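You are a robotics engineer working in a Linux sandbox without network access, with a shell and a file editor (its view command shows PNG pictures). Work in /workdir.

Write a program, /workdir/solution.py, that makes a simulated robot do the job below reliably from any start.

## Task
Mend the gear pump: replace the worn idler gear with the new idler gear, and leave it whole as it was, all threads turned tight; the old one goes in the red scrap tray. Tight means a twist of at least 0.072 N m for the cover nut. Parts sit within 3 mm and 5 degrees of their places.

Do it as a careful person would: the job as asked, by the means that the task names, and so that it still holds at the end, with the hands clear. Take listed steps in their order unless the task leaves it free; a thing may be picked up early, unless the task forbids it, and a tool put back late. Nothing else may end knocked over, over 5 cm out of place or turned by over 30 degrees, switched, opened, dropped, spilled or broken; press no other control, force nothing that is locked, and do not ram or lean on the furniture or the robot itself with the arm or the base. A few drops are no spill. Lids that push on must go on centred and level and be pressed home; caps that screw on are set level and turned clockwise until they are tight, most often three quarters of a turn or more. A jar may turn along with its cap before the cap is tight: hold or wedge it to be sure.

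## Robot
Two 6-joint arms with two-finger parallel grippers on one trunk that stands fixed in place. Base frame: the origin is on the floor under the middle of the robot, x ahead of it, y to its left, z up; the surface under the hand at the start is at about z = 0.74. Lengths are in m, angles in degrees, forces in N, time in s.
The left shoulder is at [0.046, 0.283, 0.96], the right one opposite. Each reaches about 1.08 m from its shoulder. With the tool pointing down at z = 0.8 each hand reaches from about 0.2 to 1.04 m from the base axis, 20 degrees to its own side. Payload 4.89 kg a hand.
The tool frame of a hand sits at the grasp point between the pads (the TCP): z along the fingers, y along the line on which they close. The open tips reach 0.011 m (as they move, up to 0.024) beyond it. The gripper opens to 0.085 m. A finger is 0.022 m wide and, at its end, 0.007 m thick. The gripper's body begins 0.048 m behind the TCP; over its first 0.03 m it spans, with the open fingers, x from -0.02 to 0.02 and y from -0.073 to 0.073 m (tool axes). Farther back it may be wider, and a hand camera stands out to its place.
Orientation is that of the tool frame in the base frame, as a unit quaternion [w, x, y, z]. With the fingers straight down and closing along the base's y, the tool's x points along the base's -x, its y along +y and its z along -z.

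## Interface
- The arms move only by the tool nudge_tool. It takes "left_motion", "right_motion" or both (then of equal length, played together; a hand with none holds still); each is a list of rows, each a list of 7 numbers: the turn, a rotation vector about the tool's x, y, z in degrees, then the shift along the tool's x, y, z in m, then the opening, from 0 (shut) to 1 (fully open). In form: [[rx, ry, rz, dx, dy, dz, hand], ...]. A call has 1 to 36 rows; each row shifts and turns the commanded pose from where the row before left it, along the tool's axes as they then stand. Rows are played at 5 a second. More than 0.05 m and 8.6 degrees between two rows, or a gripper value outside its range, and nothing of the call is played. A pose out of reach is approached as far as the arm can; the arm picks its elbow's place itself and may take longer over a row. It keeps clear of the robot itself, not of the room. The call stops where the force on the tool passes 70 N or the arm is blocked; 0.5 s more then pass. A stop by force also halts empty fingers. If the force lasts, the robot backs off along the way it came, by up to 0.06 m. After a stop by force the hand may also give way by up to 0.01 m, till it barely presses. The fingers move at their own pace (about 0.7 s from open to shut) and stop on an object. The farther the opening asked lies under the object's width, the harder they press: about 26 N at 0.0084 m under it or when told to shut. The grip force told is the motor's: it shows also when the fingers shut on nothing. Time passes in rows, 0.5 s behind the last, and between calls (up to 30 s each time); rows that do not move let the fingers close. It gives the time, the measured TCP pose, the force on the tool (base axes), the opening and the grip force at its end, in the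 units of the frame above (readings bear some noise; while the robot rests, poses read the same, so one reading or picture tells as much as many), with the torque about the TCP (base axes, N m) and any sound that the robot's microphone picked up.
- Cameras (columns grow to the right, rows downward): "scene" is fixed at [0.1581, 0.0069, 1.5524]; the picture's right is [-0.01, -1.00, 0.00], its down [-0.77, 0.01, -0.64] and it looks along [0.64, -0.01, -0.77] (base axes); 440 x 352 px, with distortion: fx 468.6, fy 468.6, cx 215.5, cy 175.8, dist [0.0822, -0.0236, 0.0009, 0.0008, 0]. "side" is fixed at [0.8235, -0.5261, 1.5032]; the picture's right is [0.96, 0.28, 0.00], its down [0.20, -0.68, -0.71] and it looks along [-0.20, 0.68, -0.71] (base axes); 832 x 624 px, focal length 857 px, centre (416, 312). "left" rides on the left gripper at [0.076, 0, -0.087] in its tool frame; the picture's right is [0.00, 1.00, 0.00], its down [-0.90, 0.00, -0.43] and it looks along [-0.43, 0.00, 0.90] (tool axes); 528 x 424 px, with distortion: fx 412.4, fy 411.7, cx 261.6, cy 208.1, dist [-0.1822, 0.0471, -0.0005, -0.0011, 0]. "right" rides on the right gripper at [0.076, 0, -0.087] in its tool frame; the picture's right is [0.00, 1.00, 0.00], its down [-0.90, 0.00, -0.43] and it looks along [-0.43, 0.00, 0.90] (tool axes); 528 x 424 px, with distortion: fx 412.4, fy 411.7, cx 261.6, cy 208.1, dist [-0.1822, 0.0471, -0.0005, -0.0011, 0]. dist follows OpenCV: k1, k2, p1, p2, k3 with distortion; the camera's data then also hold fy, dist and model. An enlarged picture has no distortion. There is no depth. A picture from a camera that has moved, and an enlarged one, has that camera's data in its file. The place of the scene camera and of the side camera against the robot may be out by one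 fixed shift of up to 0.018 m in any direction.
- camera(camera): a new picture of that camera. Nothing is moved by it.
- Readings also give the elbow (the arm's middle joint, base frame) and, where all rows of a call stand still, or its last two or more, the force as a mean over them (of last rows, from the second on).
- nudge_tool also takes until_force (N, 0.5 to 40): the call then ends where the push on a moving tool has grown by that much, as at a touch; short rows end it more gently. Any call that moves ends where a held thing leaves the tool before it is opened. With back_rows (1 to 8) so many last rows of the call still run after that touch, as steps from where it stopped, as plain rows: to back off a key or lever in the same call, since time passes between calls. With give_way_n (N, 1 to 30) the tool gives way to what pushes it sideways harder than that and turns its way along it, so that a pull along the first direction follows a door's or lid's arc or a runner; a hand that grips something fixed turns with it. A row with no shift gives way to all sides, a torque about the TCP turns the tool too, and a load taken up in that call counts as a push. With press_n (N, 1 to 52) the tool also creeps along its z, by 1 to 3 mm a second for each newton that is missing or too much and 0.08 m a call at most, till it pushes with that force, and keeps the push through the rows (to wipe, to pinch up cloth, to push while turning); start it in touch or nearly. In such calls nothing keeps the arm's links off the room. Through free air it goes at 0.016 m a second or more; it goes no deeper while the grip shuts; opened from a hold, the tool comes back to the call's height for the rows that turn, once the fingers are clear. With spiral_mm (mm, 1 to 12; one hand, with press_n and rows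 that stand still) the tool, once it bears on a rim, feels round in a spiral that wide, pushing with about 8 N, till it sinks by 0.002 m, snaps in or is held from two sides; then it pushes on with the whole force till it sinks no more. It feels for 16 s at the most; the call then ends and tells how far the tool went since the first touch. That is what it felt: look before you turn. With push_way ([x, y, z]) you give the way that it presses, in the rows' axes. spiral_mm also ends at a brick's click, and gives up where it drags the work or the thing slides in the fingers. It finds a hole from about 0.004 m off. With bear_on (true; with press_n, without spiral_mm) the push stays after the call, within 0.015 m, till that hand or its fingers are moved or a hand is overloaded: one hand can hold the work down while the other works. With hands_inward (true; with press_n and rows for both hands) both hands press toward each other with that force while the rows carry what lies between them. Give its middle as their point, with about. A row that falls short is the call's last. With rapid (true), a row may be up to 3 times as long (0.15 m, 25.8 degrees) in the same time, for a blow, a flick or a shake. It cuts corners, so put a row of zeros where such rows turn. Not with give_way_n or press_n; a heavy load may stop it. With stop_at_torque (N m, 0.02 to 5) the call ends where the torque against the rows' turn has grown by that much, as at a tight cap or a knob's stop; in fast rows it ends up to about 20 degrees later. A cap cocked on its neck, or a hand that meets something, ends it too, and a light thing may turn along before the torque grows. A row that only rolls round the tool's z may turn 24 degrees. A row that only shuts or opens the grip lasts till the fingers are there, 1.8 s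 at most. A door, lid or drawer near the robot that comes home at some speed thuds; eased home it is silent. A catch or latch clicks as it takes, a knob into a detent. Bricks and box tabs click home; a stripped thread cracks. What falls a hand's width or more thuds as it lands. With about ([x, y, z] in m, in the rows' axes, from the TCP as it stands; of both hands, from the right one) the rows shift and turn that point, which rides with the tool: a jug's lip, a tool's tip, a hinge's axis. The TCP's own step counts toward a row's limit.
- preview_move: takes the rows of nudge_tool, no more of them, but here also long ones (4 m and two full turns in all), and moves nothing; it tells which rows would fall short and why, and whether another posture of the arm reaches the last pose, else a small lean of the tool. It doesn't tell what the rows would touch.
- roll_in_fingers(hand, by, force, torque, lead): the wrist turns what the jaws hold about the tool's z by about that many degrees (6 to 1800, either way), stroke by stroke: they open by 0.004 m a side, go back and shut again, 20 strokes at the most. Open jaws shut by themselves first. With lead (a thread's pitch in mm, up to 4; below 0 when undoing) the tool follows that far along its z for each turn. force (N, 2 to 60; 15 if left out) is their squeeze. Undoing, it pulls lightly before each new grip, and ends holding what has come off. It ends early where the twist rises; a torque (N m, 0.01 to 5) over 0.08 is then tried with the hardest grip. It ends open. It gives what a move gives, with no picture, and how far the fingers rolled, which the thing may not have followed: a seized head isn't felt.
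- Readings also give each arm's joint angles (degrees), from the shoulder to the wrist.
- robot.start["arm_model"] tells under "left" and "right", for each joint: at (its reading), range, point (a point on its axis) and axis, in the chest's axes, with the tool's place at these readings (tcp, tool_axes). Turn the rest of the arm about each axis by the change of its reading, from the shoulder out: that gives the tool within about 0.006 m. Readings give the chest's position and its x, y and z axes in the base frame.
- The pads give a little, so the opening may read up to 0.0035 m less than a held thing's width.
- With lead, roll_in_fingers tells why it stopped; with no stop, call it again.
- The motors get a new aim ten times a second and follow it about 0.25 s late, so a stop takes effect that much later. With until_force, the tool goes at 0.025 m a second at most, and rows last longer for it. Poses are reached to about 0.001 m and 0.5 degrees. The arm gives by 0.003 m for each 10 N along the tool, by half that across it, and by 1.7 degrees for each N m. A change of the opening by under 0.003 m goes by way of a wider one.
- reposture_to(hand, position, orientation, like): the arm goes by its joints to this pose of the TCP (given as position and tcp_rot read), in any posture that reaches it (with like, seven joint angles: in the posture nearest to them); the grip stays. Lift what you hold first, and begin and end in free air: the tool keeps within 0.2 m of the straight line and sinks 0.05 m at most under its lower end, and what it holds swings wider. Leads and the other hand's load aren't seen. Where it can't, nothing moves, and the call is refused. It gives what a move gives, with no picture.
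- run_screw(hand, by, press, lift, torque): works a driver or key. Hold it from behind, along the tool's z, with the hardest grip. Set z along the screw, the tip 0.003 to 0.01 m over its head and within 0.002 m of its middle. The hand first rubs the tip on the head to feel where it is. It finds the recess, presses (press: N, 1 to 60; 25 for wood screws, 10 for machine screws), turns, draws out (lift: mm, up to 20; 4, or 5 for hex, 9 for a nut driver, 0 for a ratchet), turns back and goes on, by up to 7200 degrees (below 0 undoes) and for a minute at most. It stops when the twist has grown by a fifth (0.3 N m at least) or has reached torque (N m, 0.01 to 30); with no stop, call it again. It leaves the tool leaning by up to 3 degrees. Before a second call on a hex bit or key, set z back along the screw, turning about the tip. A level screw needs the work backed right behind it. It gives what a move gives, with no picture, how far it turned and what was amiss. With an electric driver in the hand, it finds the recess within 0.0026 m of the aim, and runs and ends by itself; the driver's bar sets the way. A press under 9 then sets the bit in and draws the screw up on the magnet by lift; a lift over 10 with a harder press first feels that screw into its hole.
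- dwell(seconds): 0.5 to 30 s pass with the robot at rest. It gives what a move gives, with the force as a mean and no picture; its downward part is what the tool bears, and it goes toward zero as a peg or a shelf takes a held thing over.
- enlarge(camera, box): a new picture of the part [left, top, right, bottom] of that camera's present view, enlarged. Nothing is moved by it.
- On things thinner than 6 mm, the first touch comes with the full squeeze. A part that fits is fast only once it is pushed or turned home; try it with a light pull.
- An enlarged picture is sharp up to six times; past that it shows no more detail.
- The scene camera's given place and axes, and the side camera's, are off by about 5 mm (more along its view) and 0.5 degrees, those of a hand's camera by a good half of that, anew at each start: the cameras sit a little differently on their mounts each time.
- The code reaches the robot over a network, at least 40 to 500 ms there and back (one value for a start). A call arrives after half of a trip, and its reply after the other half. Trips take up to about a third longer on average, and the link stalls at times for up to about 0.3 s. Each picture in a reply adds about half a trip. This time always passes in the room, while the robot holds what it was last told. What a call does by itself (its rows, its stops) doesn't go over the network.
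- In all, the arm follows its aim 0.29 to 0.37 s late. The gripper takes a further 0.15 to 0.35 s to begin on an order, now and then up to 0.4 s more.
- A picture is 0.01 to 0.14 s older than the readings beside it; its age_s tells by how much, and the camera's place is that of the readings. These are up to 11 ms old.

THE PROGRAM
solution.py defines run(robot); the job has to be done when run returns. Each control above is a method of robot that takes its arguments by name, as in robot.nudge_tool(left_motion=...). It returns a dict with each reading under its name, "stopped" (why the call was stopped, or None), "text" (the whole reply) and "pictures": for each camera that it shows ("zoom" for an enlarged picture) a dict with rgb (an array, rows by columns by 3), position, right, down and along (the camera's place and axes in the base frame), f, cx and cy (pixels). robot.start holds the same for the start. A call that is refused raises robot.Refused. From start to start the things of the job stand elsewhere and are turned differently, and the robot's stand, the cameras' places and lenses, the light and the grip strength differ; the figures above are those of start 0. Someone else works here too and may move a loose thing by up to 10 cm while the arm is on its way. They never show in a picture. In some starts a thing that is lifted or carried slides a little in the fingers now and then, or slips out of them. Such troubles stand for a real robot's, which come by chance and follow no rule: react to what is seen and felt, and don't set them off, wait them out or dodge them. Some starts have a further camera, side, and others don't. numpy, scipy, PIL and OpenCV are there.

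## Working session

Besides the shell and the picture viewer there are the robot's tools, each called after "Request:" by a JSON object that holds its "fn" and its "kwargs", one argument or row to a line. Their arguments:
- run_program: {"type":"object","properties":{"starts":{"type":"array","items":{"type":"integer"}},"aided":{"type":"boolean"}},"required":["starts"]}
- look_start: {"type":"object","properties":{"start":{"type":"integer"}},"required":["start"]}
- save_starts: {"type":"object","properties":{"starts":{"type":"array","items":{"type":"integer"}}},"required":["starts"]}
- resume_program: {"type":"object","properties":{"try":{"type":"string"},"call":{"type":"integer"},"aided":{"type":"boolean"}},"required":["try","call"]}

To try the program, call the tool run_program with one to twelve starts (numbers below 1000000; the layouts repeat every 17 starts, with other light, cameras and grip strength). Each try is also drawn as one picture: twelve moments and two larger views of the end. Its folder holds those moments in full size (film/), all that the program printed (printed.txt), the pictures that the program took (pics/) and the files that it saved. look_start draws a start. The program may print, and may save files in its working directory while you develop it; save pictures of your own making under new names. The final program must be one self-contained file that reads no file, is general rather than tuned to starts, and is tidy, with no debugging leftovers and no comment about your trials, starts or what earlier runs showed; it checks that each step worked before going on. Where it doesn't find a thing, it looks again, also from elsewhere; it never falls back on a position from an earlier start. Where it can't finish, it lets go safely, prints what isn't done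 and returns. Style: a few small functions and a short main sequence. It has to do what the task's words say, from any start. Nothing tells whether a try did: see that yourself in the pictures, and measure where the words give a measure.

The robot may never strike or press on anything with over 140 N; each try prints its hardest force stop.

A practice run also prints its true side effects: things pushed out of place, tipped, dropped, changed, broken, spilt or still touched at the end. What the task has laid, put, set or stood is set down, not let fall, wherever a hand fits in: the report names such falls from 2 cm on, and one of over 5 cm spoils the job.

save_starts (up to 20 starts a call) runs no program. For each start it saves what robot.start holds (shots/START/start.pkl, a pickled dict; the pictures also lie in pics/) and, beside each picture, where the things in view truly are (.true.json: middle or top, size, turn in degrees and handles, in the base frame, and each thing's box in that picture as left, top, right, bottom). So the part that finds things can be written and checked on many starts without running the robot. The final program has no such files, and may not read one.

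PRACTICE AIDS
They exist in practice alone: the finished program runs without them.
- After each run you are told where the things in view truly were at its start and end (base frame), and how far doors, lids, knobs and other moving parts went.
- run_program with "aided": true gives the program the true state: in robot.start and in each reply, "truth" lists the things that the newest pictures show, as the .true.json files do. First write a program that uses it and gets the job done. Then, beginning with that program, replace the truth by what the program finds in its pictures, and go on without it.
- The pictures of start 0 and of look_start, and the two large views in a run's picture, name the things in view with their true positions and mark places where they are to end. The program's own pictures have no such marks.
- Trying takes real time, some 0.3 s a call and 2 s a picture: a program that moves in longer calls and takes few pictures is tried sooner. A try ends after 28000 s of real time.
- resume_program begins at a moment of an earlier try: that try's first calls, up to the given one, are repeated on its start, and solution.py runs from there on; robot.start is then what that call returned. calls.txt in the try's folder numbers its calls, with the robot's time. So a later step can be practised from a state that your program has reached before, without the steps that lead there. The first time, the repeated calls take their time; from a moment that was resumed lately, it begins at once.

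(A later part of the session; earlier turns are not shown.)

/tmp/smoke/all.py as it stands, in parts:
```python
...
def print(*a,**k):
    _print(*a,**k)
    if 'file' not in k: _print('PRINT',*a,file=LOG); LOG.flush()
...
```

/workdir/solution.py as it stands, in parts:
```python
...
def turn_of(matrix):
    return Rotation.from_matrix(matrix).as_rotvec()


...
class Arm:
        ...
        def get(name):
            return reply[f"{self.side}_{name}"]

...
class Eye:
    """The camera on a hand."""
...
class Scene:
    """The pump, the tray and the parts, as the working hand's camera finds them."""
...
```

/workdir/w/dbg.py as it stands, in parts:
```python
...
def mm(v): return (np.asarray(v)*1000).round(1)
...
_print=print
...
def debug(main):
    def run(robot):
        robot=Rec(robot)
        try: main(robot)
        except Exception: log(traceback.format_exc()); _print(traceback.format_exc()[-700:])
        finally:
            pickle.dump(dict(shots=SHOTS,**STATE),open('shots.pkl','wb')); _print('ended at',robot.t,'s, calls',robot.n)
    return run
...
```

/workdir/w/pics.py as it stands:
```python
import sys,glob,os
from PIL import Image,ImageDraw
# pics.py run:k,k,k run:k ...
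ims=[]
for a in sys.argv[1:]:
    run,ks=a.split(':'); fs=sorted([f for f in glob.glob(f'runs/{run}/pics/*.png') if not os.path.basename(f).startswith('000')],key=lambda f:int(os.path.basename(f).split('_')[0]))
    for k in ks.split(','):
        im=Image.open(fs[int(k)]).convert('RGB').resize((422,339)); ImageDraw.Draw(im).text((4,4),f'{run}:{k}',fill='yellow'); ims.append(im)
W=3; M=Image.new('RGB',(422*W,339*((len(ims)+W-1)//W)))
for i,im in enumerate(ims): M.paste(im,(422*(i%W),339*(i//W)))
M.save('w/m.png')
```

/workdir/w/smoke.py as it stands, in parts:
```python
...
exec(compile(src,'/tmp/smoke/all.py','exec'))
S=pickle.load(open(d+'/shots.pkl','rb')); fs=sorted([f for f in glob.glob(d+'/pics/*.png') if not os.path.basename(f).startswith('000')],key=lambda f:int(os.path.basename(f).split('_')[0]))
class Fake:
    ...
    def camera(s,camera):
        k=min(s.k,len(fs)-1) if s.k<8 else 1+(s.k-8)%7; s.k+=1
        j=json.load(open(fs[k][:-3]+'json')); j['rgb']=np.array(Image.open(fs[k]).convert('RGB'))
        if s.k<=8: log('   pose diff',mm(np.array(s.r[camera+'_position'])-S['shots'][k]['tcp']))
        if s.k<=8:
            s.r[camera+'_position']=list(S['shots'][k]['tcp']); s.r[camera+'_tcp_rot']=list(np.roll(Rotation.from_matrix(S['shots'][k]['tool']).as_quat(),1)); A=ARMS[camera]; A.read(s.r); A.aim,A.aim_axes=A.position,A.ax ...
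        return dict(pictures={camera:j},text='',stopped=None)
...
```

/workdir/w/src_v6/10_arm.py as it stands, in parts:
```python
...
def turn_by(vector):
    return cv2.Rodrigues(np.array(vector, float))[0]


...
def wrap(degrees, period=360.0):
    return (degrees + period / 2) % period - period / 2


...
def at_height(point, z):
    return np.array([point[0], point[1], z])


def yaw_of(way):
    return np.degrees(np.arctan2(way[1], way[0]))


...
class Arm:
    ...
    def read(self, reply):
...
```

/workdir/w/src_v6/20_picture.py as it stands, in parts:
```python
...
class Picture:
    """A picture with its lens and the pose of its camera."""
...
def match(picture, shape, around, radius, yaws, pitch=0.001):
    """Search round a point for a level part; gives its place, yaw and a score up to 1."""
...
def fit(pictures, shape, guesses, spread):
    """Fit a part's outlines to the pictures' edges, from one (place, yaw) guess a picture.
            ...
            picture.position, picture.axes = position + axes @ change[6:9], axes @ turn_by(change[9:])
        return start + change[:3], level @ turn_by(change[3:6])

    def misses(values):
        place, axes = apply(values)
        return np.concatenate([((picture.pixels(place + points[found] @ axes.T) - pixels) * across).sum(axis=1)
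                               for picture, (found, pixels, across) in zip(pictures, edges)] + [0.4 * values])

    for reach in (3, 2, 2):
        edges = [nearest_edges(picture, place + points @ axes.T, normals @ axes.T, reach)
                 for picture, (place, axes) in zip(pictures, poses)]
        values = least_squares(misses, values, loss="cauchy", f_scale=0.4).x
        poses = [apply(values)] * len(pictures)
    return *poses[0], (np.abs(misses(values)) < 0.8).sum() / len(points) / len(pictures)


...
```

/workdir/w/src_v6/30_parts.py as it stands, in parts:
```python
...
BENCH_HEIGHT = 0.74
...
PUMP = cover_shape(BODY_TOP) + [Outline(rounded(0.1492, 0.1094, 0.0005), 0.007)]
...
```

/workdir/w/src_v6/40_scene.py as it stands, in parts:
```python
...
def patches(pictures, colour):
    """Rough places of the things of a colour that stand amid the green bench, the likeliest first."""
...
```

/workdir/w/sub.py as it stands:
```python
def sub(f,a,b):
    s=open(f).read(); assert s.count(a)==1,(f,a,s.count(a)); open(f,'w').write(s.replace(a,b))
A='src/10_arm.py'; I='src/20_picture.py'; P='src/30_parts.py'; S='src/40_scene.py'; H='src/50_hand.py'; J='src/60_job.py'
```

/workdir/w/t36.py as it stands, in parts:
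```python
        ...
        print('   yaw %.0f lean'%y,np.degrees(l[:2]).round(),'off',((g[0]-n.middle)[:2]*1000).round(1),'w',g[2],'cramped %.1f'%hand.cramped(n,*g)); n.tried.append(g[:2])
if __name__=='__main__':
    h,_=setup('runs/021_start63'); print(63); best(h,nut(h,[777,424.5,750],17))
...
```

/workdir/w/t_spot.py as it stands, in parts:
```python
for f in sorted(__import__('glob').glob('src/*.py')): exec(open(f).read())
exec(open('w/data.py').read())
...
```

View /workdir/runs/025_start109/film.png

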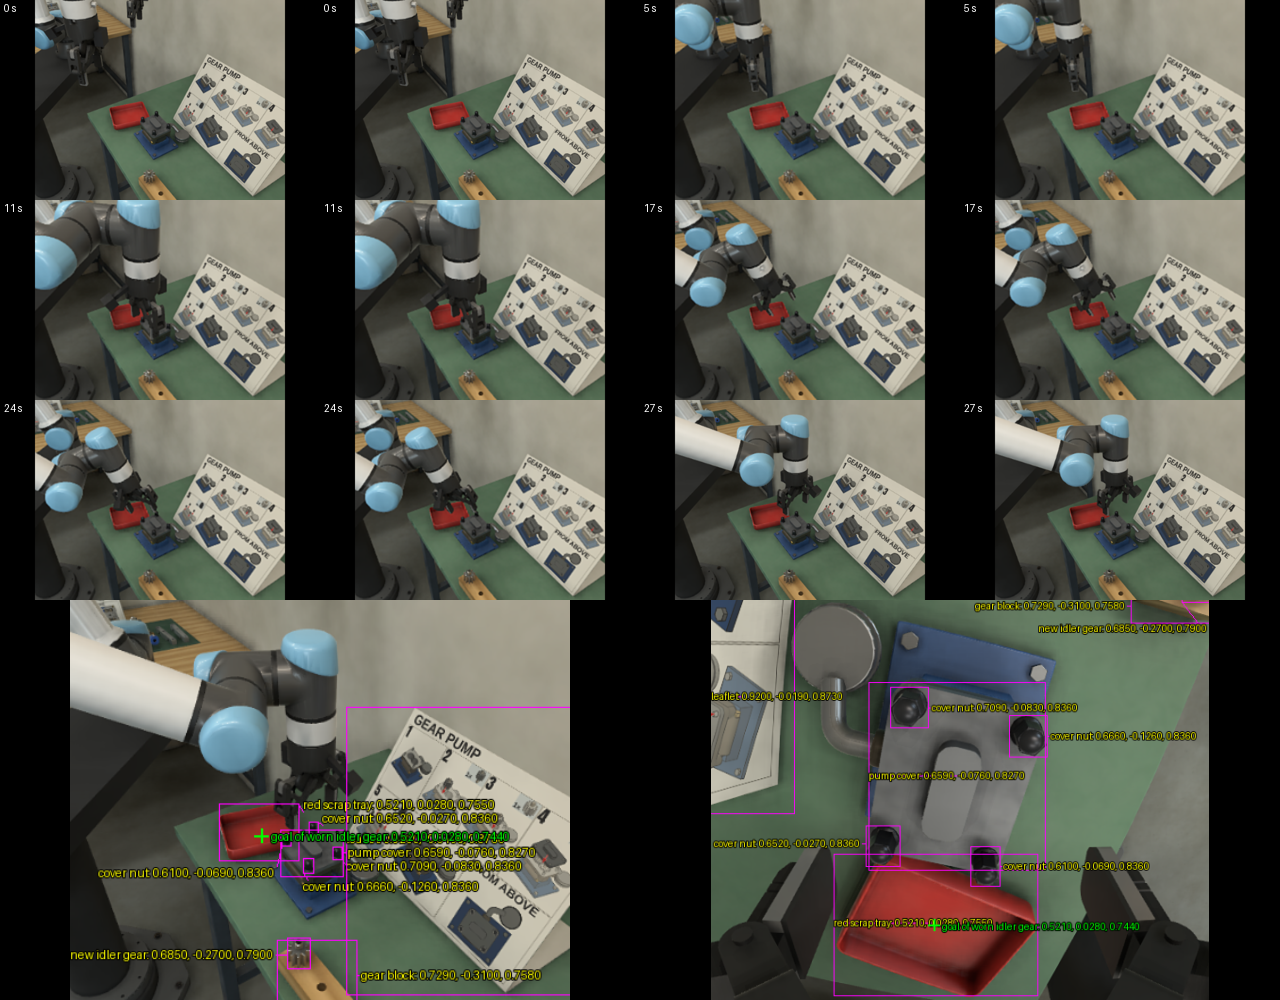

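```bash
cd /workdir && ls runs/025_start109/pics | tr '\n' ' '; cat runs/025_start109/calls.txt | tr '\n' ';'; python w/pics.py 025_start109:0,1,2,3,4,5,6,7
```

```text
000_left.json 000_left.png 000_right.json 000_right.png 000_scene.json 000_scene.png 000_side.json 000_side.png 003_right.json 003_right.png 006_right.json 006_right.png 009_right.json 009_right.png 011_right.json 011_right.png 014_right.json 014_right.png 016_right.json 016_right.png 019_right.json 019_right.png 021_right.json 021_right.png 1 2.9 s nudge_tool;2 5.0 s nudge_tool;3 5.1 s camera;4 7.7 s nudge_tool;5 7.8 s camera;6 10.6 s nudge_tool;7 10.7 s camera;8 14.4 s nudge_tool;9 14.5 s camera;10 17.4 s nudge_tool;11 17.6 s camera;12 20.7 s nudge_tool;13 20.8 s camera;14 23.8 s nudge_tool;15 23.9 s camera;16 27.0 s nudge_tool;17 27.1 s camera;
```

View /workdir/w/m.png

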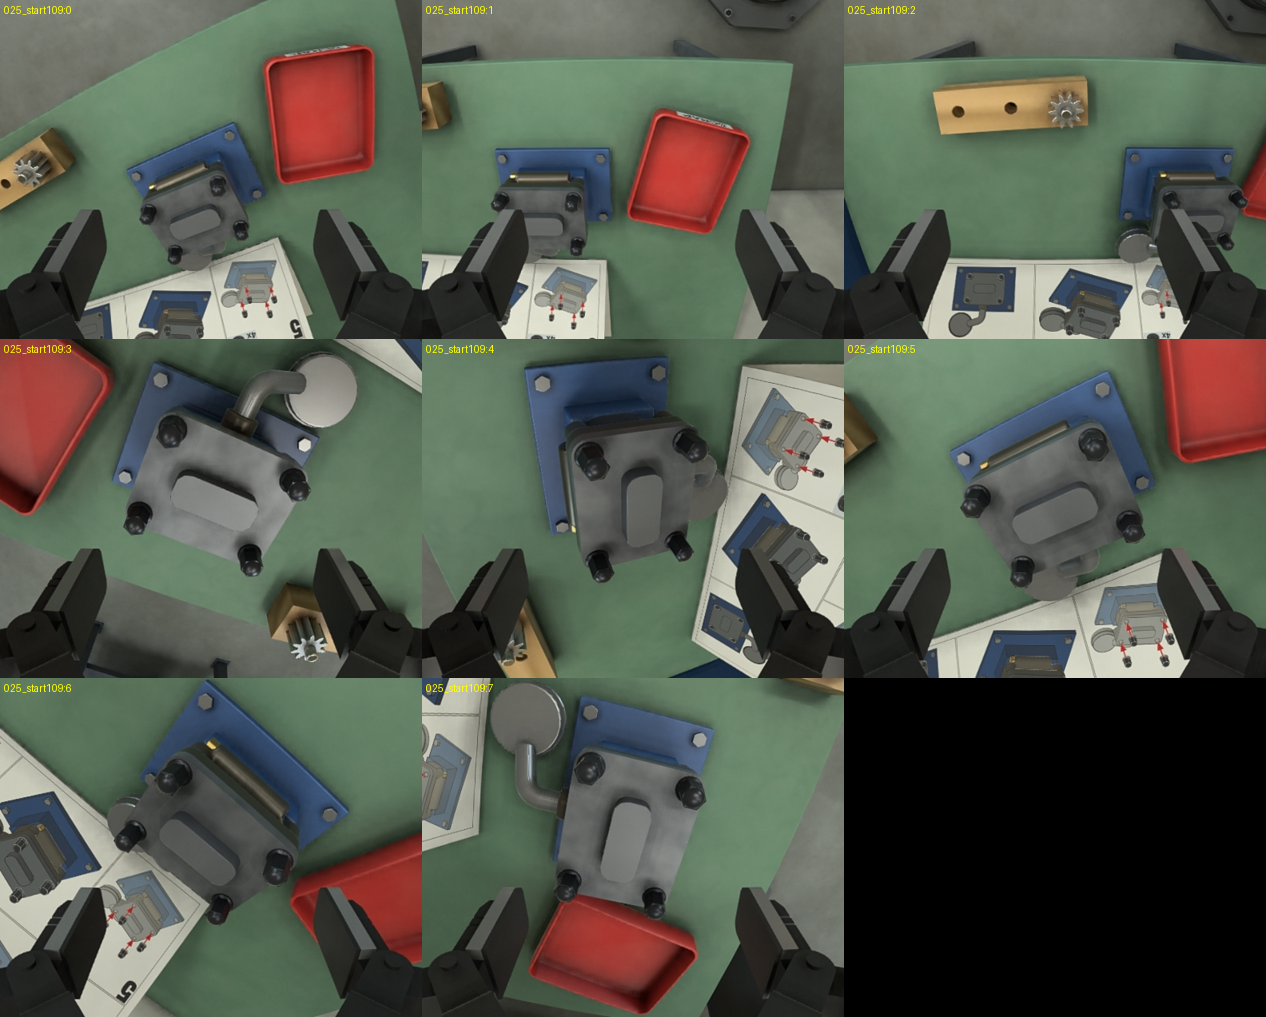

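```bash
cd /workdir && cat > w/t40.py <<'EOF'
import sys,glob,os,json; from PIL import Image
exec(''.join(open(f).read() for f in sorted(glob.glob('src/*.py'))))
np.set_printoptions(precision=4,suppress=True,linewidth=200)
def load(d,n=None):
    fs=sorted([f for f in glob.glob(d+'/pics/*.png') if not os.path.basename(f).startswith('000')],key=lambda f:int(os.path.basename(f).split('_')[0]))
    out=[]
    for f in fs[:n]:
        j=json.load(open(f[:-3]+'json')); j['rgb']=np.array(Image.open(f).convert('RGB')); out.append(Picture(j))
    return out
def guess_of(d):
    pics=[]
    for f in sorted(glob.glob(d+'/pics/000*.png')):
        j=json.load(open(f[:-3]+'json')); j['rgb']=np.array(Image.open(f).convert('RGB')); pics.append(Picture(j))
    return patches(pics,'blue')[0]
if __name__=='__main__':
  for d in sorted(glob.glob('runs/'+sys.argv[1])):
    P=load(d,8); g=guess_of(d)
    place,yaw,score=match(P[0],PUMP,at_height(g,BENCH_HEIGHT),0.11,np.arange(0,180,3),0.0015)
    ms=[match(p,PUMP,place,0.015,yaw+np.arange(-3,4)) for p in P]
    pump,axes,share=fit(P,PUMP,[m[:2] for m in ms],[0.01]*3+[0,0,0.05]+[0.003]*3+[0.005]*3)
    print(d[5:],place,yaw,round(score,2),'->',pump,round(yaw_of(axes[:,0]),2),'share',round(share,3),'scores',np.array([m[2] for m in ms]).round(2))
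    if len(sys.argv)>2:
        for m in ms: print('   ',m)
EOF
python w/t40.py 025_start109 v; python w/t40.py '025_start*'
```

```text
025_start109 [ 0.6545 -0.077   0.74  ] 135 0.49 -> [ 0.6601 -0.0764  0.7391] 135.08 share 0.665 scores [0.45 0.42 0.41 0.44 0.42 0.5  0.44 0.49]
    (array([ 0.6555, -0.079 ,  0.74  ]), np.int64(135), np.float32(0.4467191))
    (array([ 0.6535, -0.079 ,  0.74  ]), np.int64(135), np.float32(0.42001408))
    (array([ 0.6615, -0.085 ,  0.74  ]), np.int64(134), np.float32(0.41127875))
    (array([ 0.6645, -0.076 ,  0.74  ]), np.int64(135), np.float32(0.4446574))
    (array([ 0.6585, -0.077 ,  0.74  ]), np.int64(135), np.float32(0.42160898))
    (array([ 0.6615, -0.077 ,  0.74  ]), np.int64(135), np.float32(0.49762326))
    (array([ 0.6555, -0.078 ,  0.74  ]), np.int64(136), np.float32(0.44001627))
    (array([ 0.6605, -0.075 ,  0.74  ]), np.int64(135), np.float32(0.49126443))
025_start100 [0.5705 0.4105 0.74  ] 0 0.52 -> [0.5707 0.411  0.74  ] 0.01 share 0.652 scores [0.56 0.46 0.47 0.44 0.42 0.46 0.4  0.47]
025_start101 [ 0.6955 -0.0415  0.74  ] 135 0.49 -> [ 0.6954 -0.0405  0.7395] 135.04 share 0.549 scores [0.45 0.42 0.4  0.5  0.52 0.5  0.42 0.52]
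025_start102 [ 0.6935 -0.04    0.74  ] 135 0.59 -> [ 0.6937 -0.0418  0.7396] 135.1 share 0.637 scores [0.56 0.51 0.53 0.47 0.56 0.57 0.54 0.54]
025_start103 [ 0.7255 -0.004   0.74  ] 135 0.57 -> [ 0.7305 -0.0048  0.7396] 135.03 share 0.645 scores [0.55 0.47 0.45 0.54 0.53 0.55 0.46 0.52]
025_start104 [0.623 0.361 0.74 ] 0 0.58 -> [0.6209 0.3615 0.7397] 0.02 share 0.677 scores [0.58 0.56 0.55 0.56 0.5  0.6  0.58 0.66]
025_start105 [0.568 0.414 0.74 ] 0 0.57 -> [0.5709 0.4121 0.74  ] 0.05 share 0.646 scores [0.56 0.46 0.43 0.48 0.48 0.46 0.49 0.55]
025_start106 [ 0.694  -0.0385  0.74  ] 135 0.53 -> [ 0.6935 -0.0409  0.7397] 135.0 share 0.629 scores [0.5  0.48 0.5  0.48 0.46 0.47 0.48 0.51]
025_start107 [0.567  0.5125 0.74  ] 0 0.56 -> [0.5698 0.5124 0.7399] 0.09 share 0.612 scores [0.55 0.44 0.46 0.51 0.48 0.54 0.52 0.56]
025_start108 [ 0.625 -0.114  0.74 ] 135 0.57 -> [ 0.6247 -0.1109  0.7394] 135.03 share 0.655 scores [0.55 0.53 0.52 0.52 0.58 0.56 0.54 0.57]
025_start109 [ 0.6545 -0.077   0.74  ] 135 0.49 -> [ 0.6601 -0.0764  0.7391] 135.08 share 0.665 scores [0.45 0.42 0.41 0.44 0.42 0.5  0.44 0.49]
025_start110 [0.768  0.0265 0.74  ] 135 0.57 -> [0.7659 0.029  0.7397] 135.15 share 0.664 scores [0.54 0.51 0.53 0.49 0.51 0.49 0.45 0.54]
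025_start111 [0.569  0.3625 0.74  ] 0 0.57 -> [0.5698 0.3624 0.7407] 0.05 share 0.636 scores [0.58 0.44 0.47 0.55 0.52 0.58 0.55 0.59]
```

```bash
cd /workdir && sed -i 's/^    ms=\[match/    yaw=wrap(yaw,180)\n    ms=[match/' w/t40.py && python w/t40.py 025_start109 v; cat runs/025_start109/pics/003_right.json | head -c 900; echo; cat runs/025_start109/pics/000_right.json | head -c 900
```

```text
025_start109 [ 0.6545 -0.077   0.74  ] -45.0 0.49 -> [ 0.6601 -0.0764  0.7391] -44.92 share 0.665 scores [0.45 0.42 0.41 0.44 0.42 0.5  0.44 0.49]
    (array([ 0.6555, -0.079 ,  0.74  ]), np.float64(-45.0), np.float32(0.4467191))
    (array([ 0.6535, -0.079 ,  0.74  ]), np.float64(-45.0), np.float32(0.42001408))
    (array([ 0.6615, -0.085 ,  0.74  ]), np.float64(-46.0), np.float32(0.41127875))
    (array([ 0.6645, -0.076 ,  0.74  ]), np.float64(-45.0), np.float32(0.4446574))
    (array([ 0.6585, -0.077 ,  0.74  ]), np.float64(-45.0), np.float32(0.42160898))
    (array([ 0.6615, -0.077 ,  0.74  ]), np.float64(-45.0), np.float32(0.49762326))
    (array([ 0.6555, -0.078 ,  0.74  ]), np.float64(-44.0), np.float32(0.44001627))
    (array([ 0.6605, -0.075 ,  0.74  ]), np.float64(-45.0), np.float32(0.49126443))
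{"position": [0.4671, -0.1311, 1.107], "right": [-0.343, 0.9393, 0.0024], "down": [0.8473, 0.3082, 0.4327], "along": [0.4057, 0.1504, -0.9016], "f": 412.4, "cx": 261.6, "cy": 208.1, "fy": 411.7, "dist": [-0.1822, 0.0471, -0.0005, -0.0011, 0], "model": "radial", "age_s": 0.114}
{"position": [0.4448, -0.2119, 1.1967], "right": [0.0001, 1.0, 0.0003], "down": [0.9025, -0.0002, 0.4306], "along": [0.4306, 0.0003, -0.9025], "f": 412.4, "cx": 261.6, "cy": 208.1, "fy": 411.7, "dist": [-0.1822, 0.0471, -0.0005, -0.0011, 0], "model": "radial", "age_s": 0.117}
```

```bash
cd /workdir && cat src/*.py w/dbg.py > solution.py && cat >> solution.py <<'EOF'

def shoot2(self):
    arm = self.arm
    r = arm.robot.camera(camera=arm.side); picture = Picture(r["pictures"][arm.side])
    P, R = arm.position + arm.axes @ self.place, arm.axes @ self.turn
    _print('pic', mm(P - picture.position), np.degrees(turn_of(R @ picture.axes.T)).round(2), r['pictures'][arm.side].get('age_s'), mm(np.array(r.get(arm.side+'_position', [0,0,0])) - arm.position))
    picture.position, picture.axes = P, R
    return picture
Eye.shoot = shoot2
_fit = fit
def fit(pictures, shape, guesses, spread):
    out = _fit(pictures, shape, guesses, spread)
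    _print([(mm(g[0]).tolist(), float(g[1])) for g in guesses], mm(out[0]), out[2]); return out
def run2(robot):
    try: Scene(robot)
    except Failed as e: _print(e)
run = debug(run2)
EOF
```

```text
(no output)
```

Request:
{"fn": "run_program", "kwargs": {
  "starts": [109],
  "aided": true
}}

```text
start 109: the program ran to its end; ended at 27 s after 17 calls; force stops 0; side effects: none; picture: runs/026_start109/film.png
truly, at the start (base frame, m): new idler gear middle [0.685, -0.27, 0.79], turned -42.0 degrees; pump cover middle [0.659, -0.076, 0.827], turned -45.0 degrees; cover nut middle [0.61, -0.069, 0.836], turned -45.0 degrees; cover nut middle [0.652, -0.027, 0.836], turned -45.0 degrees; cover nut middle [0.666, -0.126, 0.836], turned -45.0 degrees; cover nut middle [0.709, -0.083, 0.836], turned -45.0 degrees; scrap top [0.521, 0.028, 0.744], turned -59.0 degrees; red scrap tray middle [0.521, 0.028, 0.755], turned -59.0 degrees; gear block middle [0.729, -0.31, 0.758], turned -42.0 degrees
truly, at the end (base frame, m): new idler gear middle [0.685, -0.27, 0.79], turned -42.0 degrees; pump cover middle [0.659, -0.076, 0.827], turned -45.0 degrees; cover nut middle [0.61, -0.069, 0.836], turned -45.0 degrees; cover nut middle [0.652, -0.027, 0.836], turned -45.0 degrees; cover nut middle [0.666, -0.126, 0.836], turned -45.0 degrees; cover nut middle [0.709, -0.083, 0.836], turned -45.0 degrees; scrap top [0.521, 0.028, 0.744], turned -59.0 degrees; red scrap tray middle [0.521, 0.028, 0.755], turned -59.0 degrees; leaflet middle [0.92, -0.019, 0.873], turned -45.0 degrees; gear block middle [0.729, -0.31, 0.758], turned -42.0 degrees
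pic [0.1 0.  0. ] [-0.02 -0.01 -0.03] 0.114 [ -537.1   105.1 -1023.2]
pic [-0.   0.5 -0.1] [ 0.05  0.07 -0.01] 0.111 [ -490.7   100.1 -1035.1]
pic [0.  0.2 0.4] [-0.01  0.08 -0.  ] 0.108 [ -682.5   291.7 -1035.4]
pic [-1.4 -0.2 -0.1] [-0.07  0.02 -0.02] 0.117 [-658.6   67.5 -921.7]
pic [-0.3 -0.6  0.2] [-0.08  0.01 -0.02] 0.114 [-612.6   81.4 -914.1]
pic [ 0.3  0.1 -0.2] [0.01 0.07 0.02] 0.112 [-643.3   81.5 -921.7]
pic [-0.2  1.   0.3] [-0.02  0.09  0.03] 0.109 [-618.8  101.6 -913.4]
pic [-1.2  0.9 -0.2] [ 0.03  0.1  -0.03] 0.13 [-664.5   84.9 -922.6]
[([655.5, -79.5, 740.0], -44.999999999999986), ([651.5, -78.5, 740.0], -46.999999999999986), ([660.5, -84.5, 740.0], -44.999999999999986), ([662.5, -76.5, 740.0], -44.999999999999986), ([658.5, -77.5, 740.0], -44.999999999999986), ([660.5, -77.5, 740.0], -44.999999999999986), ([655.5, -77.5, 740.0], -43.999999999999986), ([658.5, -73.5, 740.0], -44.999999999999986)] [659.  -76.4 740. ] 0.6603634577603144
ended at 27.0 s, calls 17
```

```bash
cd /workdir && ls runs/026_start109/pics | grep png | tr '\n' ' '; for k in 000_right 003_right 006_right 021_right; do cmp runs/025_start109/pics/$k.png runs/026_start109/pics/$k.png; cmp runs/025_start109/pics/$k.json runs/026_start109/pics/$k.json; done; cat runs/026_start109/log.txt | cut -c1-200; cat runs/025_start109/printed.txt
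```

```text
000_left.png 000_right.png 000_scene.png 000_side.png 003_right.png 006_right.png 009_right.png 011_right.png 014_right.png 016_right.png 019_right.png 021_right.png runs/025_start109/pics/006_right.png runs/026_start109/pics/006_right.png differ: byte 46, line 3
runs/025_start109/pics/006_right.json runs/026_start109/pics/006_right.json differ: byte 20, line 1
runs/025_start109/pics/021_right.png runs/026_start109/pics/021_right.png differ: byte 46, line 3
runs/025_start109/pics/021_right.json runs/026_start109/pics/021_right.json differ: byte 20, line 1
      #1 t=2.9 n=8 p=[ 420.1  420.7 1149.6] yaw=0.0 lean=[ 0. -0.] w=85.2 g=0.0 F=[-0.56, 0.84, -0.05] T=0.0  
      #2 t=5.0 n=6 p=[ 537.1 -105.1 1023.2] yaw=20.0 lean=[ 0.1 -0.1] w=85.0 g=0.0 F=[0.34, 0.61, -0.27] T=-0.01  
      #4 t=7.6 n=5 p=[ 490.7 -100.1 1035.1] yaw=44.7 lean=[ 0.3 -0. ] w=85.0 g=0.0 F=[-0.16, 0.16, 0.07] T=0.01  
      #6 t=10.5 n=9 p=[ 682.5 -291.7 1035.4] yaw=45.2 lean=[-0.   0.1] w=85.0 g=0.0 F=[0.6, -0.42, 0.33] T=-0.01  
      #8 t=14.3 n=14 p=[658.6 -67.5 921.7] yaw=-111.1 lean=[-0.1  0.1] w=85.0 g=0.0 F=[0.06, 0.37, -0.11] T=-0.04  
      #10 t=17.4 n=10 p=[612.6 -81.4 914.1] yaw=-46.4 lean=[  6.6 -20.9] w=85.0 g=0.1 F=[-0.32, -0.27, 0.6] T=0.01  
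      #12 t=20.7 n=11 p=[643.3 -81.5 921.7] yaw=18.4 lean=[0.1 0.1] w=85.0 g=0.1 F=[-0.22, 0.09, 0.25] T=0.04  
      #14 t=23.9 n=11 p=[ 618.8 -101.6  913.4] yaw=83.9 lean=[  7.1 -20.8] w=85.0 g=0.1 F=[0.08, -0.06, 0.16] T=-0.02  
      #16 t=27.0 n=10 p=[664.5 -84.9 922.6] yaw=148.6 lean=[0.1 0.1] w=85.0 g=0.1 F=[0.14, 0.29, -0.02] T=-0.02  
  > measure 
  = pump [659.  -76.4 740. ] -44.96739098419917
Nothing is done: the pump could not be measured.
```

```bash
cd /workdir && cat > w/t41.py <<'EOF'
exec(open('w/t40.py').read().split("if __name__")[0])
import copy
rng=np.random.default_rng(0)
for d in sorted(glob.glob('runs/'+sys.argv[1])):
    P0=load(d,8); g=guess_of(d)
    place,yaw,score=match(P0[0],PUMP,at_height(g,BENCH_HEIGHT),0.11,np.arange(0,180,3),0.0015); yaw=wrap(yaw,180)
    out=[]
    for k in range(int(sys.argv[2])):
        P=[copy.copy(p) for p in P0]
        for p in P: p.position=p.position+rng.normal(0,0.0005,3)*[1,1,0.4]; p.axes=turn_by(rng.normal(0,0.001,3))@p.axes
        pl=place+rng.uniform(-0.00075,0.00075,3)*[1,1,0]
        ms=[match(p,PUMP,pl,0.015,yaw+np.arange(-3,4)) for p in P]
        pump,axes,share=fit(P,PUMP,[m[:2] for m in ms],[0.01]*3+[0,0,0.05]+[0.003]*3+[0.005]*3)
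        out.append([*(pump*1000),share])
    out=np.array(out); print(d[5:],np.median(out,0).round(2),'worst dev',abs(out-np.median(out,0))[:,:3].max(0).round(1),'shares',np.sort(out[:,3])[:6].round(2),flush=True)
EOF
time python w/t41.py 025_start109 40
```

```text
025_start109 [660.64 -76.18 737.03   0.47] worst dev [ 1.9  1.2 10.5] shares [0.34 0.35 0.35 0.36 0.36 0.36]
real	0m37.179s
user	1m0.242s
sys	0m0.115s
```

```bash
cd /workdir && python - <<'EOF'
exec(open('w/sub.py').read())
sub(I,"    for reach in (3, 2, 2):\n","    for reach, lenience in ((3, 4), (3, 1), (2, 0.4), (2, 0.4)):\n")
sub(I,'loss="cauchy", f_scale=0.4).x','loss="cauchy", f_scale=lenience).x')
EOF
export OMP_NUM_THREADS=1 OPENBLAS_NUM_THREADS=1
time python w/t41.py 025_start109 30; (python w/t41.py '025_start10[0-5]' 12 > /tmp/a.txt & python w/t41.py '025_start1[01][0-16-8]' 12 > /tmp/b.txt; wait); cat /tmp/a.txt /tmp/b.txt
```

```text
025_start109 [661.56 -76.04 734.17   0.42] worst dev [1.5 0.9 7.5] shares [0.34 0.35 0.36 0.36 0.38 0.38]
025_start100 [570.69 410.91 740.64   0.55] worst dev [0.6 0.6 4. ] shares [0.5  0.5  0.51 0.53 0.53 0.53]
025_start101 [695.57 -40.65 739.09   0.48] worst dev [0.7 0.7 3. ] shares [0.46 0.46 0.46 0.47 0.47 0.47]
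025_start102 [693.51 -41.76 739.9    0.54] worst dev [0.6 0.8 3.2] shares [0.45 0.51 0.51 0.53 0.53 0.54]
025_start103 [730.52  -4.96 739.65   0.52] worst dev [0.8 0.6 4. ] shares [0.47 0.48 0.5  0.51 0.51 0.52]
025_start104 [620.81 361.35 741.1    0.57] worst dev [0.7 0.7 4.9] shares [0.51 0.52 0.52 0.53 0.55 0.56]
025_start105 [570.82 411.97 740.2    0.53] worst dev [0.6 0.9 2.2] shares [0.48 0.5  0.5  0.51 0.52 0.52]
025_start100 [570.69 410.91 740.64   0.55] worst dev [0.6 0.6 4. ] shares [0.5  0.5  0.51 0.53 0.53 0.53]
025_start101 [695.57 -40.65 739.09   0.48] worst dev [0.7 0.7 3. ] shares [0.46 0.46 0.46 0.47 0.47 0.47]
025_start106 [693.47 -40.81 739.7    0.51] worst dev [0.6 0.8 3.8] shares [0.47 0.47 0.49 0.5  0.51 0.51]
025_start107 [569.74 512.26 739.78   0.5 ] worst dev [0.6 0.6 3.3] shares [0.44 0.44 0.47 0.48 0.49 0.49]
025_start108 [ 624.77 -111.08  739.44    0.53] worst dev [0.9 0.6 3.6] shares [0.51 0.52 0.52 0.52 0.53 0.53]
025_start110 [765.98  29.02 740.04   0.54] worst dev [0.5 0.7 2.7] shares [0.5  0.51 0.53 0.53 0.53 0.53]
025_start111 [569.87 362.63 741.3    0.53] worst dev [1.  0.6 1.9] shares [0.46 0.49 0.5  0.5  0.52 0.53]
real	0m27.953s
user	0m27.844s
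sys	0m0.104s
```

```bash
cd /workdir && python - <<'EOF'
s=open('w/t41.py').read()
s=s.replace("        for p in P: p.position=p.position+rng.normal(0,0.0005,3)*[1,1,0.4]; p.axes=turn_by(rng.normal(0,0.001,3))@p.axes\n","        b,c,r=rng.normal(0,0.0005,3),rng.normal(0,0.0005,3),rng.normal(0,0.001,3)\n        for p in P: p.position=p.position+b+p.axes@c+rng.normal(0,0.00005,3); p.axes=p.axes@turn_by(r)\n")
s=s.replace("out.append([*(pump*1000),share])","out.append([*((pump-b)*1000),share])")
s=s.replace("import copy","import copy\nif len(sys.argv)>3: exec(open(sys.argv[3]+'/20_picture.py').read())")
open('w/t41.py','w').write(s)
EOF
export OMP_NUM_THREADS=1 OPENBLAS_NUM_THREADS=1
(python w/t41.py 025_start109 40 w/src_v6 > /tmp/a.txt & python w/t41.py 025_start109 40 > /tmp/b.txt; wait); cat /tmp/a.txt /tmp/b.txt
```

```text
025_start109 [660.11 -76.38 739.08   0.66] worst dev [ 2.2  1.2 10.5] shares [0.35 0.35 0.37 0.38 0.39 0.4 ]
025_start109 [660.52 -76.34 737.61   0.53] worst dev [1.3 1.  8. ] shares [0.36 0.37 0.4  0.42 0.46 0.46]
```

```bash
cd /workdir && cat > w/t42.py <<'EOF'
exec(open('w/t40.py').read().split("if __name__")[0])
import copy
_ls=least_squares
def least_squares(f,x,**k):
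    r=_ls(f,x,**k); TR.append((r.x*np.array([10]*3+[2.9]+[3]*3+[.29]*3)).round(1).tolist()+[r.nfev,len(r.fun),round(float((abs(r.fun)<0.8).mean()),2)]); return r
rng=np.random.default_rng(0)
d='runs/025_start109'
P0=load(d,8); g=guess_of(d)
place,yaw,score=match(P0[0],PUMP,at_height(g,BENCH_HEIGHT),0.11,np.arange(0,180,3),0.0015); yaw=wrap(yaw,180)
for k in range(8):
    P=[copy.copy(p) for p in P0]; TR=[]
    b,c,r=rng.normal(0,0.0005,3),rng.normal(0,0.0005,3),rng.normal(0,0.001,3)
    for p in P: p.position=p.position+b+p.axes@c; p.axes=p.axes@turn_by(r)
    pl=place+rng.uniform(-0.00075,0.00075,3)*[1,1,0]
    ms=[match(p,PUMP,pl,0.015,yaw+np.arange(-3,4)) for p in P]
    pump,axes,share=fit(P,PUMP,[m[:2] for m in ms],[0.01]*3+[0,0,0.05]+[0.003]*3+[0.005]*3)
    print(k,pump-b,round(share,2),[tuple((m[0][:2]*1000).round().astype(int).tolist()) for m in ms])
    for t in TR: print('    ',t)
EOF
python w/t42.py
```

```text
0 [ 0.6601 -0.0764  0.739 ] 0.65 [(655, -80), (653, -80), (661, -86), (665, -76), (659, -77), (660, -78), (655, -79), (661, -76)]
     [6.6, 3.6, -8.9, 0.4, -1.6, -6.5, 2.6, -1.2, 0.2, -0.2, 8, 5294, 0.36]
     [6.4, 3.5, -6.1, 0.2, -0.5, -3.9, -2.3, -1.0, -0.1, -0.0, 8, 5648, 0.56]
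     [5.5, 3.3, -2.5, 0.1, -0.2, 0.1, -7.8, -0.5, -0.1, 0.1, 20, 5294, 0.72]
     [5.0, 3.1, -0.6, 0.1, -0.2, 2.0, -10.6, -0.2, -0.1, 0.1, 8, 6253, 0.85]
1 [ 0.6607 -0.0766  0.7372] 0.54 [(654, -80), (650, -80), (660, -86), (663, -75), (657, -77), (659, -78), (659, -84), (660, -75)]
     [6.7, 3.3, -7.6, 0.2, -0.0, -4.4, 0.6, -1.0, -0.0, -0.2, 8, 5163, 0.32]
     [6.5, 3.5, -6.4, 0.2, 0.5, -2.7, -2.8, -0.8, -0.2, -0.1, 9, 5862, 0.55]
     [6.2, 3.2, -5.7, 0.2, -0.1, -0.8, -4.7, -0.5, -0.1, 0.0, 14, 5379, 0.69]
     [5.6, 3.1, -3.4, 0.1, -0.1, 1.5, -8.0, -0.2, -0.1, 0.1, 15, 5630, 0.78]
2 [ 0.6606 -0.0762  0.7372] 0.47 [(655, -79), (653, -80), (663, -86), (664, -75), (659, -77), (662, -78), (657, -79), (662, -75)]
     [7.6, 3.1, -10.4, 3.1, -0.4, -8.0, 3.9, -1.4, 0.1, -0.2, 8, 5141, 0.31]
     [7.4, 3.3, -8.8, 3.1, 0.2, -6.5, 0.6, -1.2, -0.0, -0.2, 14, 5663, 0.48]
     [7.0, 3.2, -6.5, 3.3, 0.2, -3.7, -2.9, -0.9, -0.0, -0.1, 13, 5159, 0.63]
     [6.3, 2.8, -3.2, 3.2, 0.3, 0.0, -7.8, -0.4, -0.0, 0.0, 19, 5360, 0.71]
3 [ 0.6606 -0.0762  0.7375] 0.48 [(654, -78), (650, -79), (660, -85), (665, -75), (659, -75), (660, -76), (654, -79), (661, -76)]
     [7.6, 2.5, -9.8, 0.4, -2.2, -7.5, 3.5, -1.4, 0.2, -0.3, 8, 5138, 0.33]
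     [7.3, 2.5, -7.3, 0.3, -1.3, -5.1, -1.0, -1.2, -0.0, -0.2, 13, 5617, 0.49]
     [7.0, 2.4, -5.6, 0.2, -1.0, -2.8, -3.7, -0.9, -0.1, -0.1, 13, 5264, 0.67]
     [6.2, 2.1, -2.2, 0.1, -0.9, 0.7, -8.8, -0.4, -0.1, 0.0, 15, 5341, 0.74]
4 [ 0.6601 -0.0764  0.739 ] 0.63 [(657, -78), (654, -78), (663, -84), (664, -74), (660, -76), (663, -77), (657, -77), (662, -73)]
     [5.6, 3.5, -8.8, 0.2, -0.9, -7.2, 2.2, -1.2, 0.2, -0.2, 7, 5226, 0.36]
     [5.4, 3.4, -6.5, 0.2, 0.1, -4.9, -2.0, -1.0, 0.0, -0.1, 8, 5650, 0.55]
     [4.7, 3.0, -3.3, 0.1, 0.4, -0.9, -7.0, -0.4, -0.1, 0.0, 51, 5182, 0.71]
     [4.1, 2.7, -0.8, 0.1, 0.4, 1.7, -10.7, -0.1, -0.1, 0.0, 10, 6072, 0.84]
5 [ 0.6601 -0.0764  0.739 ] 0.65 [(655, -79), (653, -80), (660, -85), (664, -76), (659, -77), (661, -78), (656, -79), (661, -76)]
     [6.7, 2.4, -8.5, 1.2, -0.9, -7.4, 3.0, -1.4, 0.1, -0.2, 7, 5431, 0.38]
     [6.4, 2.3, -5.7, 1.2, -0.0, -4.5, -2.0, -1.0, -0.1, -0.1, 7, 5716, 0.56]
     [5.5, 2.0, -2.0, 1.1, 0.1, -0.4, -7.4, -0.5, -0.1, 0.0, 20, 5358, 0.71]
     [5.0, 1.8, -0.1, 1.1, 0.1, 1.6, -10.3, -0.2, -0.1, 0.0, 8, 6239, 0.85]
6 [ 0.6601 -0.0764  0.739 ] 0.64 [(656, -79), (655, -78), (661, -84), (664, -75), (660, -77), (662, -78), (657, -78), (662, -75)]
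     [6.3, 3.1, -8.4, 0.1, -0.8, -6.8, 2.8, -1.2, 0.1, -0.1, 7, 5263, 0.34]
     [6.0, 3.1, -5.9, 0.1, 0.1, -4.2, -2.1, -0.9, -0.1, -0.0, 8, 5666, 0.57]
     [5.3, 2.7, -2.3, 0.1, 0.4, -0.3, -7.4, -0.5, -0.1, 0.0, 24, 5132, 0.73]
     [4.7, 2.5, -0.1, 0.1, 0.5, 2.1, -10.9, -0.1, -0.1, 0.1, 7, 6148, 0.84]
7 [ 0.6607 -0.0761  0.737 ] 0.46 [(653, -78), (652, -79), (660, -85), (664, -76), (659, -76), (660, -77), (654, -79), (660, -76)]
     [8.0, 2.0, -9.4, 2.3, -2.2, -7.6, 3.1, -1.4, 0.2, -0.3, 8, 5156, 0.34]
     [7.8, 2.2, -7.9, 2.2, -1.5, -6.3, -0.0, -1.2, 0.0, -0.2, 12, 5606, 0.5]
     [7.5, 2.1, -6.0, 2.3, -1.1, -4.0, -3.1, -1.0, -0.1, -0.1, 13, 5019, 0.63]
     [6.8, 1.7, -2.7, 2.2, -0.8, -0.1, -8.2, -0.4, -0.1, 0.1, 23, 5275, 0.71]
```

```bash
cd /workdir && cat > w/t43.py <<'EOF'
exec(open('w/t40.py').read().split("if __name__")[0])
import copy
cv2.setNumThreads(1)
seen=set()
ds=[d for r in ('025','022','021','017','016') for d in sorted(glob.glob(f'runs/{r}_start*'))]
ds=[d for d in ds if not (d.split('start')[1] in seen or seen.add(d.split('start')[1]))]
for d in ds[int(sys.argv[1])::2]:
    P=load(d,8); g=guess_of(d); p0=P[0].position.copy(); a0=P[0].axes.copy()
    place,yaw,score=match(P[0],PUMP,at_height(g,BENCH_HEIGHT),0.11,np.arange(0,180,3),0.0015); yaw=wrap(yaw,180); sh=[]
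    for sp in (0,0,0.01):
        ms=[match(p,PUMP,place,0.015,yaw+np.arange(-3,4)) for p in P]
        place,axes,share=fit(P,PUMP,[m[:2] for m in ms],[0.01,0.01,sp]+[0,0,0.05]+[0.003,0.003,0.008]+[0.005]*3); yaw=yaw_of(axes[:,0]); sh.append(round(share,2))
    print(d[5:],'score',round(float(score),2),'z',round(place[2]*1000,1),'mount',((P[0].position-p0)@a0*1000).round(1),np.degrees(turn_of(a0.T@P[0].axes)).round(2),*sh,flush=True)
EOF
export OMP_NUM_THREADS=1 OPENBLAS_NUM_THREADS=1
(python w/t43.py 0 > /tmp/a.txt & python w/t43.py 1 > /tmp/b.txt; wait); cat /tmp/a.txt /tmp/b.txt
```

```text
025_start100 score 0.52 z 740.0 mount [-0.9 -0.6  6.7] [-0.15  0.12  0.13] 0.65 0.65 0.65
025_start102 score 0.59 z 739.6 mount [-0.4 -1.3 -3.8] [ 0.15 -0.29 -0.15] 0.63 0.63 0.64
025_start104 score 0.58 z 739.7 mount [ 0.8 -1.4 -0.9] [-0.06 -0.01 -0.09] 0.68 0.68 0.68
025_start106 score 0.53 z 739.7 mount [ 0.3 -0.3  4.5] [ 0.15 -0.21 -0.08] 0.63 0.63 0.63
025_start108 score 0.57 z 739.4 mount [ 1.6 -1.6  1.8] [-0.16  0.15  0.17] 0.65 0.65 0.65
025_start110 score 0.57 z 739.7 mount [1.4 0.2 4.1] [ 0.18  0.2  -0.3 ] 0.66 0.66 0.66
022_start63 score 0.58 z 740.1 mount [-1.5 -0.3 -4.3] [-0.22  0.16  0.  ] 0.65 0.65 0.66
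022_start67 score 0.63 z 739.3 mount [-1.5  0.1 -1.6] [-0.23  0.21 -0.04] 0.64 0.64 0.65
022_start74 score 0.62 z 739.4 mount [-2.3  0.5  0.2] [-0.23 -0.06  0.17] 0.62 0.62 0.63
022_start76 score 0.46 z 739.7 mount [ 2.8 -1.8  7.5] [-0.04 -0.16 -0.18] 0.65 0.65 0.65
022_start78 score 0.58 z 739.8 mount [-2.3  0.5  3.8] [0.02 0.2  0.33] 0.63 0.63 0.63
022_start80 score 0.53 z 740.3 mount [ 1.   1.5 -8.4] [-0.09  0.19  0.04] 0.63 0.63 0.63
021_start62 score 0.54 z 739.8 mount [ 2.1 -1.9 -5.1] [-0.06  0.1   0.26] 0.63 0.63 0.63
021_start66 score 0.57 z 739.7 mount [-0.4  2.1 -3.4] [ 0.02  0.07 -0.03] 0.62 0.62 0.62
021_start70 score 0.54 z 740.2 mount [-0.1 -1.   2.3] [0.22 0.08 0.18] 0.67 0.67 0.67
021_start72 score 0.6 z 739.0 mount [ 3.9  2.6 -4. ] [-0.01  0.08  0.  ] 0.63 0.63 0.63
017_start34 score 0.58 z 739.7 mount [1.7 1.2 1.6] [-0.02 -0.21  0.07] 0.64 0.64 0.64
017_start36 score 0.57 z 740.4 mount [ 1.7 -1.5  1.5] [-0.19 -0.05  0.07] 0.62 0.62 0.61
017_start38 score 0.59 z 739.1 mount [ 0.7 -3.1 -2. ] [-0.16 -0.09  0.04] 0.57 0.57 0.59
017_start40 score 0.62 z 739.4 mount [ 0.2 -0.3  2.3] [-0.08  0.    0.1 ] 0.63 0.63 0.63
017_start42 score 0.57 z 739.1 mount [-0.9 -0.1  1.4] [-0.21  0.05 -0.04] 0.6 0.6 0.62
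017_start44 score 0.53 z 739.2 mount [-1.  -2.9 -3.3] [-0.05  0.12 -0.18] 0.57 0.57 0.58
016_start0 score 0.57 z 739.3 mount [ 1.  -2.9 -0.8] [-0.12 -0.08  0.24] 0.65 0.65 0.65
016_start12 score 0.55 z 739.6 mount [-1.4  2.4 -2. ] [-0.2  -0.07  0.03] 0.66 0.66 0.66
016_start14 score 0.57 z 739.5 mount [-1.4 -0.   5.4] [-0.24  0.05  0.16] 0.63 0.63 0.64
016_start25 score 0.6 z 740.0 mount [ 4.3 -0.7 -0.6] [ 0.09 -0.1   0.18] 0.69 0.69 0.69
016_start4 score 0.58 z 739.5 mount [ 1.  -3.7  0.8] [-0.1   0.1  -0.31] 0.65 0.65 0.66
016_start7 score 0.56 z 739.4 mount [1.6 0.9 3.2] [ 0.06  0.05 -0.03] 0.65 0.65 0.66
025_start101 score 0.49 z 739.4 mount [ 0.8 -2.1  3.8] [-0.27  0.09  0.33] 0.55 0.55 0.55
025_start103 score 0.57 z 739.6 mount [-2.3 -0.1 -3.2] [-0.36 -0.03  0.29] 0.65 0.65 0.64
025_start105 score 0.57 z 740.0 mount [-3.2  1.7 -3.9] [-0.06  0.07  0.29] 0.64 0.65 0.65
025_start107 score 0.56 z 739.9 mount [-2.   0.4 -2. ] [-0.2  -0.01  0.35] 0.61 0.61 0.61
025_start109 score 0.49 z 739.1 mount [ -0.2   1.9 -10.6] [-0.11 -0.03  0.07] 0.66 0.66 0.66
025_start111 score 0.57 z 740.7 mount [ 0.5  2.8 -0.8] [ 0.26 -0.18 -0.18] 0.64 0.63 0.64
022_start65 score 0.57 z 739.9 mount [ 1.6  1.5 -3.2] [-0.13  0.01  0.37] 0.63 0.63 0.63
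022_start68 score 0.58 z 739.1 mount [ 2.1 -0.2  3.7] [-0.21 -0.26  0.36] 0.65 0.64 0.66
022_start75 score 0.59 z 739.2 mount [ 3.6 -0.2  0.6] [-0.17  0.02 -0.01] 0.65 0.65 0.65
022_start77 score 0.55 z 740.1 mount [ 2.  -1.6  0.2] [-0.11 -0.17  0.07] 0.59 0.59 0.6
022_start79 score 0.52 z 739.8 mount [ 0.7 -1.  -2.1] [-0.16  0.07 -0.22] 0.63 0.62 0.62
022_start81 score 0.57 z 739.8 mount [-4.6  0.6  1.2] [0.04 0.14 0.04] 0.65 0.65 0.65
021_start64 score 0.56 z 740.0 mount [ 0.8  0.4 -5.6] [0.18 0.11 0.07] 0.62 0.62 0.62
021_start69 score 0.57 z 739.6 mount [ 0.2  1.5 -3.3] [-0.07 -0.19 -0.26] 0.66 0.66 0.65
021_start71 score 0.57 z 740.3 mount [ 0.3  0.2 -0.7] [ 0.24  0.29 -0.03] 0.62 0.62 0.62
021_start73 score 0.57 z 740.2 mount [-0.8  2.3 -5.2] [-0.09  0.23  0.08] 0.64 0.65 0.65
017_start35 score 0.55 z 739.6 mount [ 1.9  0.9 -0.4] [-0.03 -0.1   0.2 ] 0.65 0.65 0.65
017_start37 score 0.56 z 739.8 mount [ 1.9  1.8 -4.1] [-0.16  0.27 -0.11] 0.68 0.68 0.68
017_start39 score 0.54 z 739.8 mount [1.5 1.5 0.3] [-0.05  0.14 -0.14] 0.63 0.63 0.63
017_start41 score 0.61 z 739.1 mount [ 2.   2.9 -2.9] [-0.45 -0.   -0.2 ] 0.63 0.63 0.64
017_start43 score 0.55 z 740.3 mount [-0.5  0.6 -1.3] [-0.28  0.16 -0.08] 0.67 0.67 0.67
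017_start45 score 0.54 z 739.4 mount [-1.4 -1.2  1.4] [ 0.3   0.13 -0.11] 0.66 0.66 0.66
016_start11 score 0.51 z 739.7 mount [ 2.4 -0.1  5. ] [ 0.23  0.43 -0.34] 0.63 0.63 0.63
016_start13 score 0.53 z 740.1 mount [-2.2 -0.1 -2.9] [-0.12 -0.06 -0.11] 0.62 0.61 0.61
016_start17 score 0.57 z 739.4 mount [ 1.8 -0.   3.6] [-0.18 -0.21  0.07] 0.65 0.65 0.65
016_start3 score 0.56 z 739.8 mount [ 1.3 -0.8 -0.5] [0.02 0.13 0.37] 0.63 0.63 0.63
016_start5 score 0.54 z 740.0 mount [-1.  -3.4 -0.5] [-0.28 -0.03 -0.12] 0.65 0.65 0.65
016_start9 score 0.56 z 740.1 mount [ 0.5 -0.5 -0.2] [ 0.13 -0.11  0.27] 0.64 0.64 0.64
```

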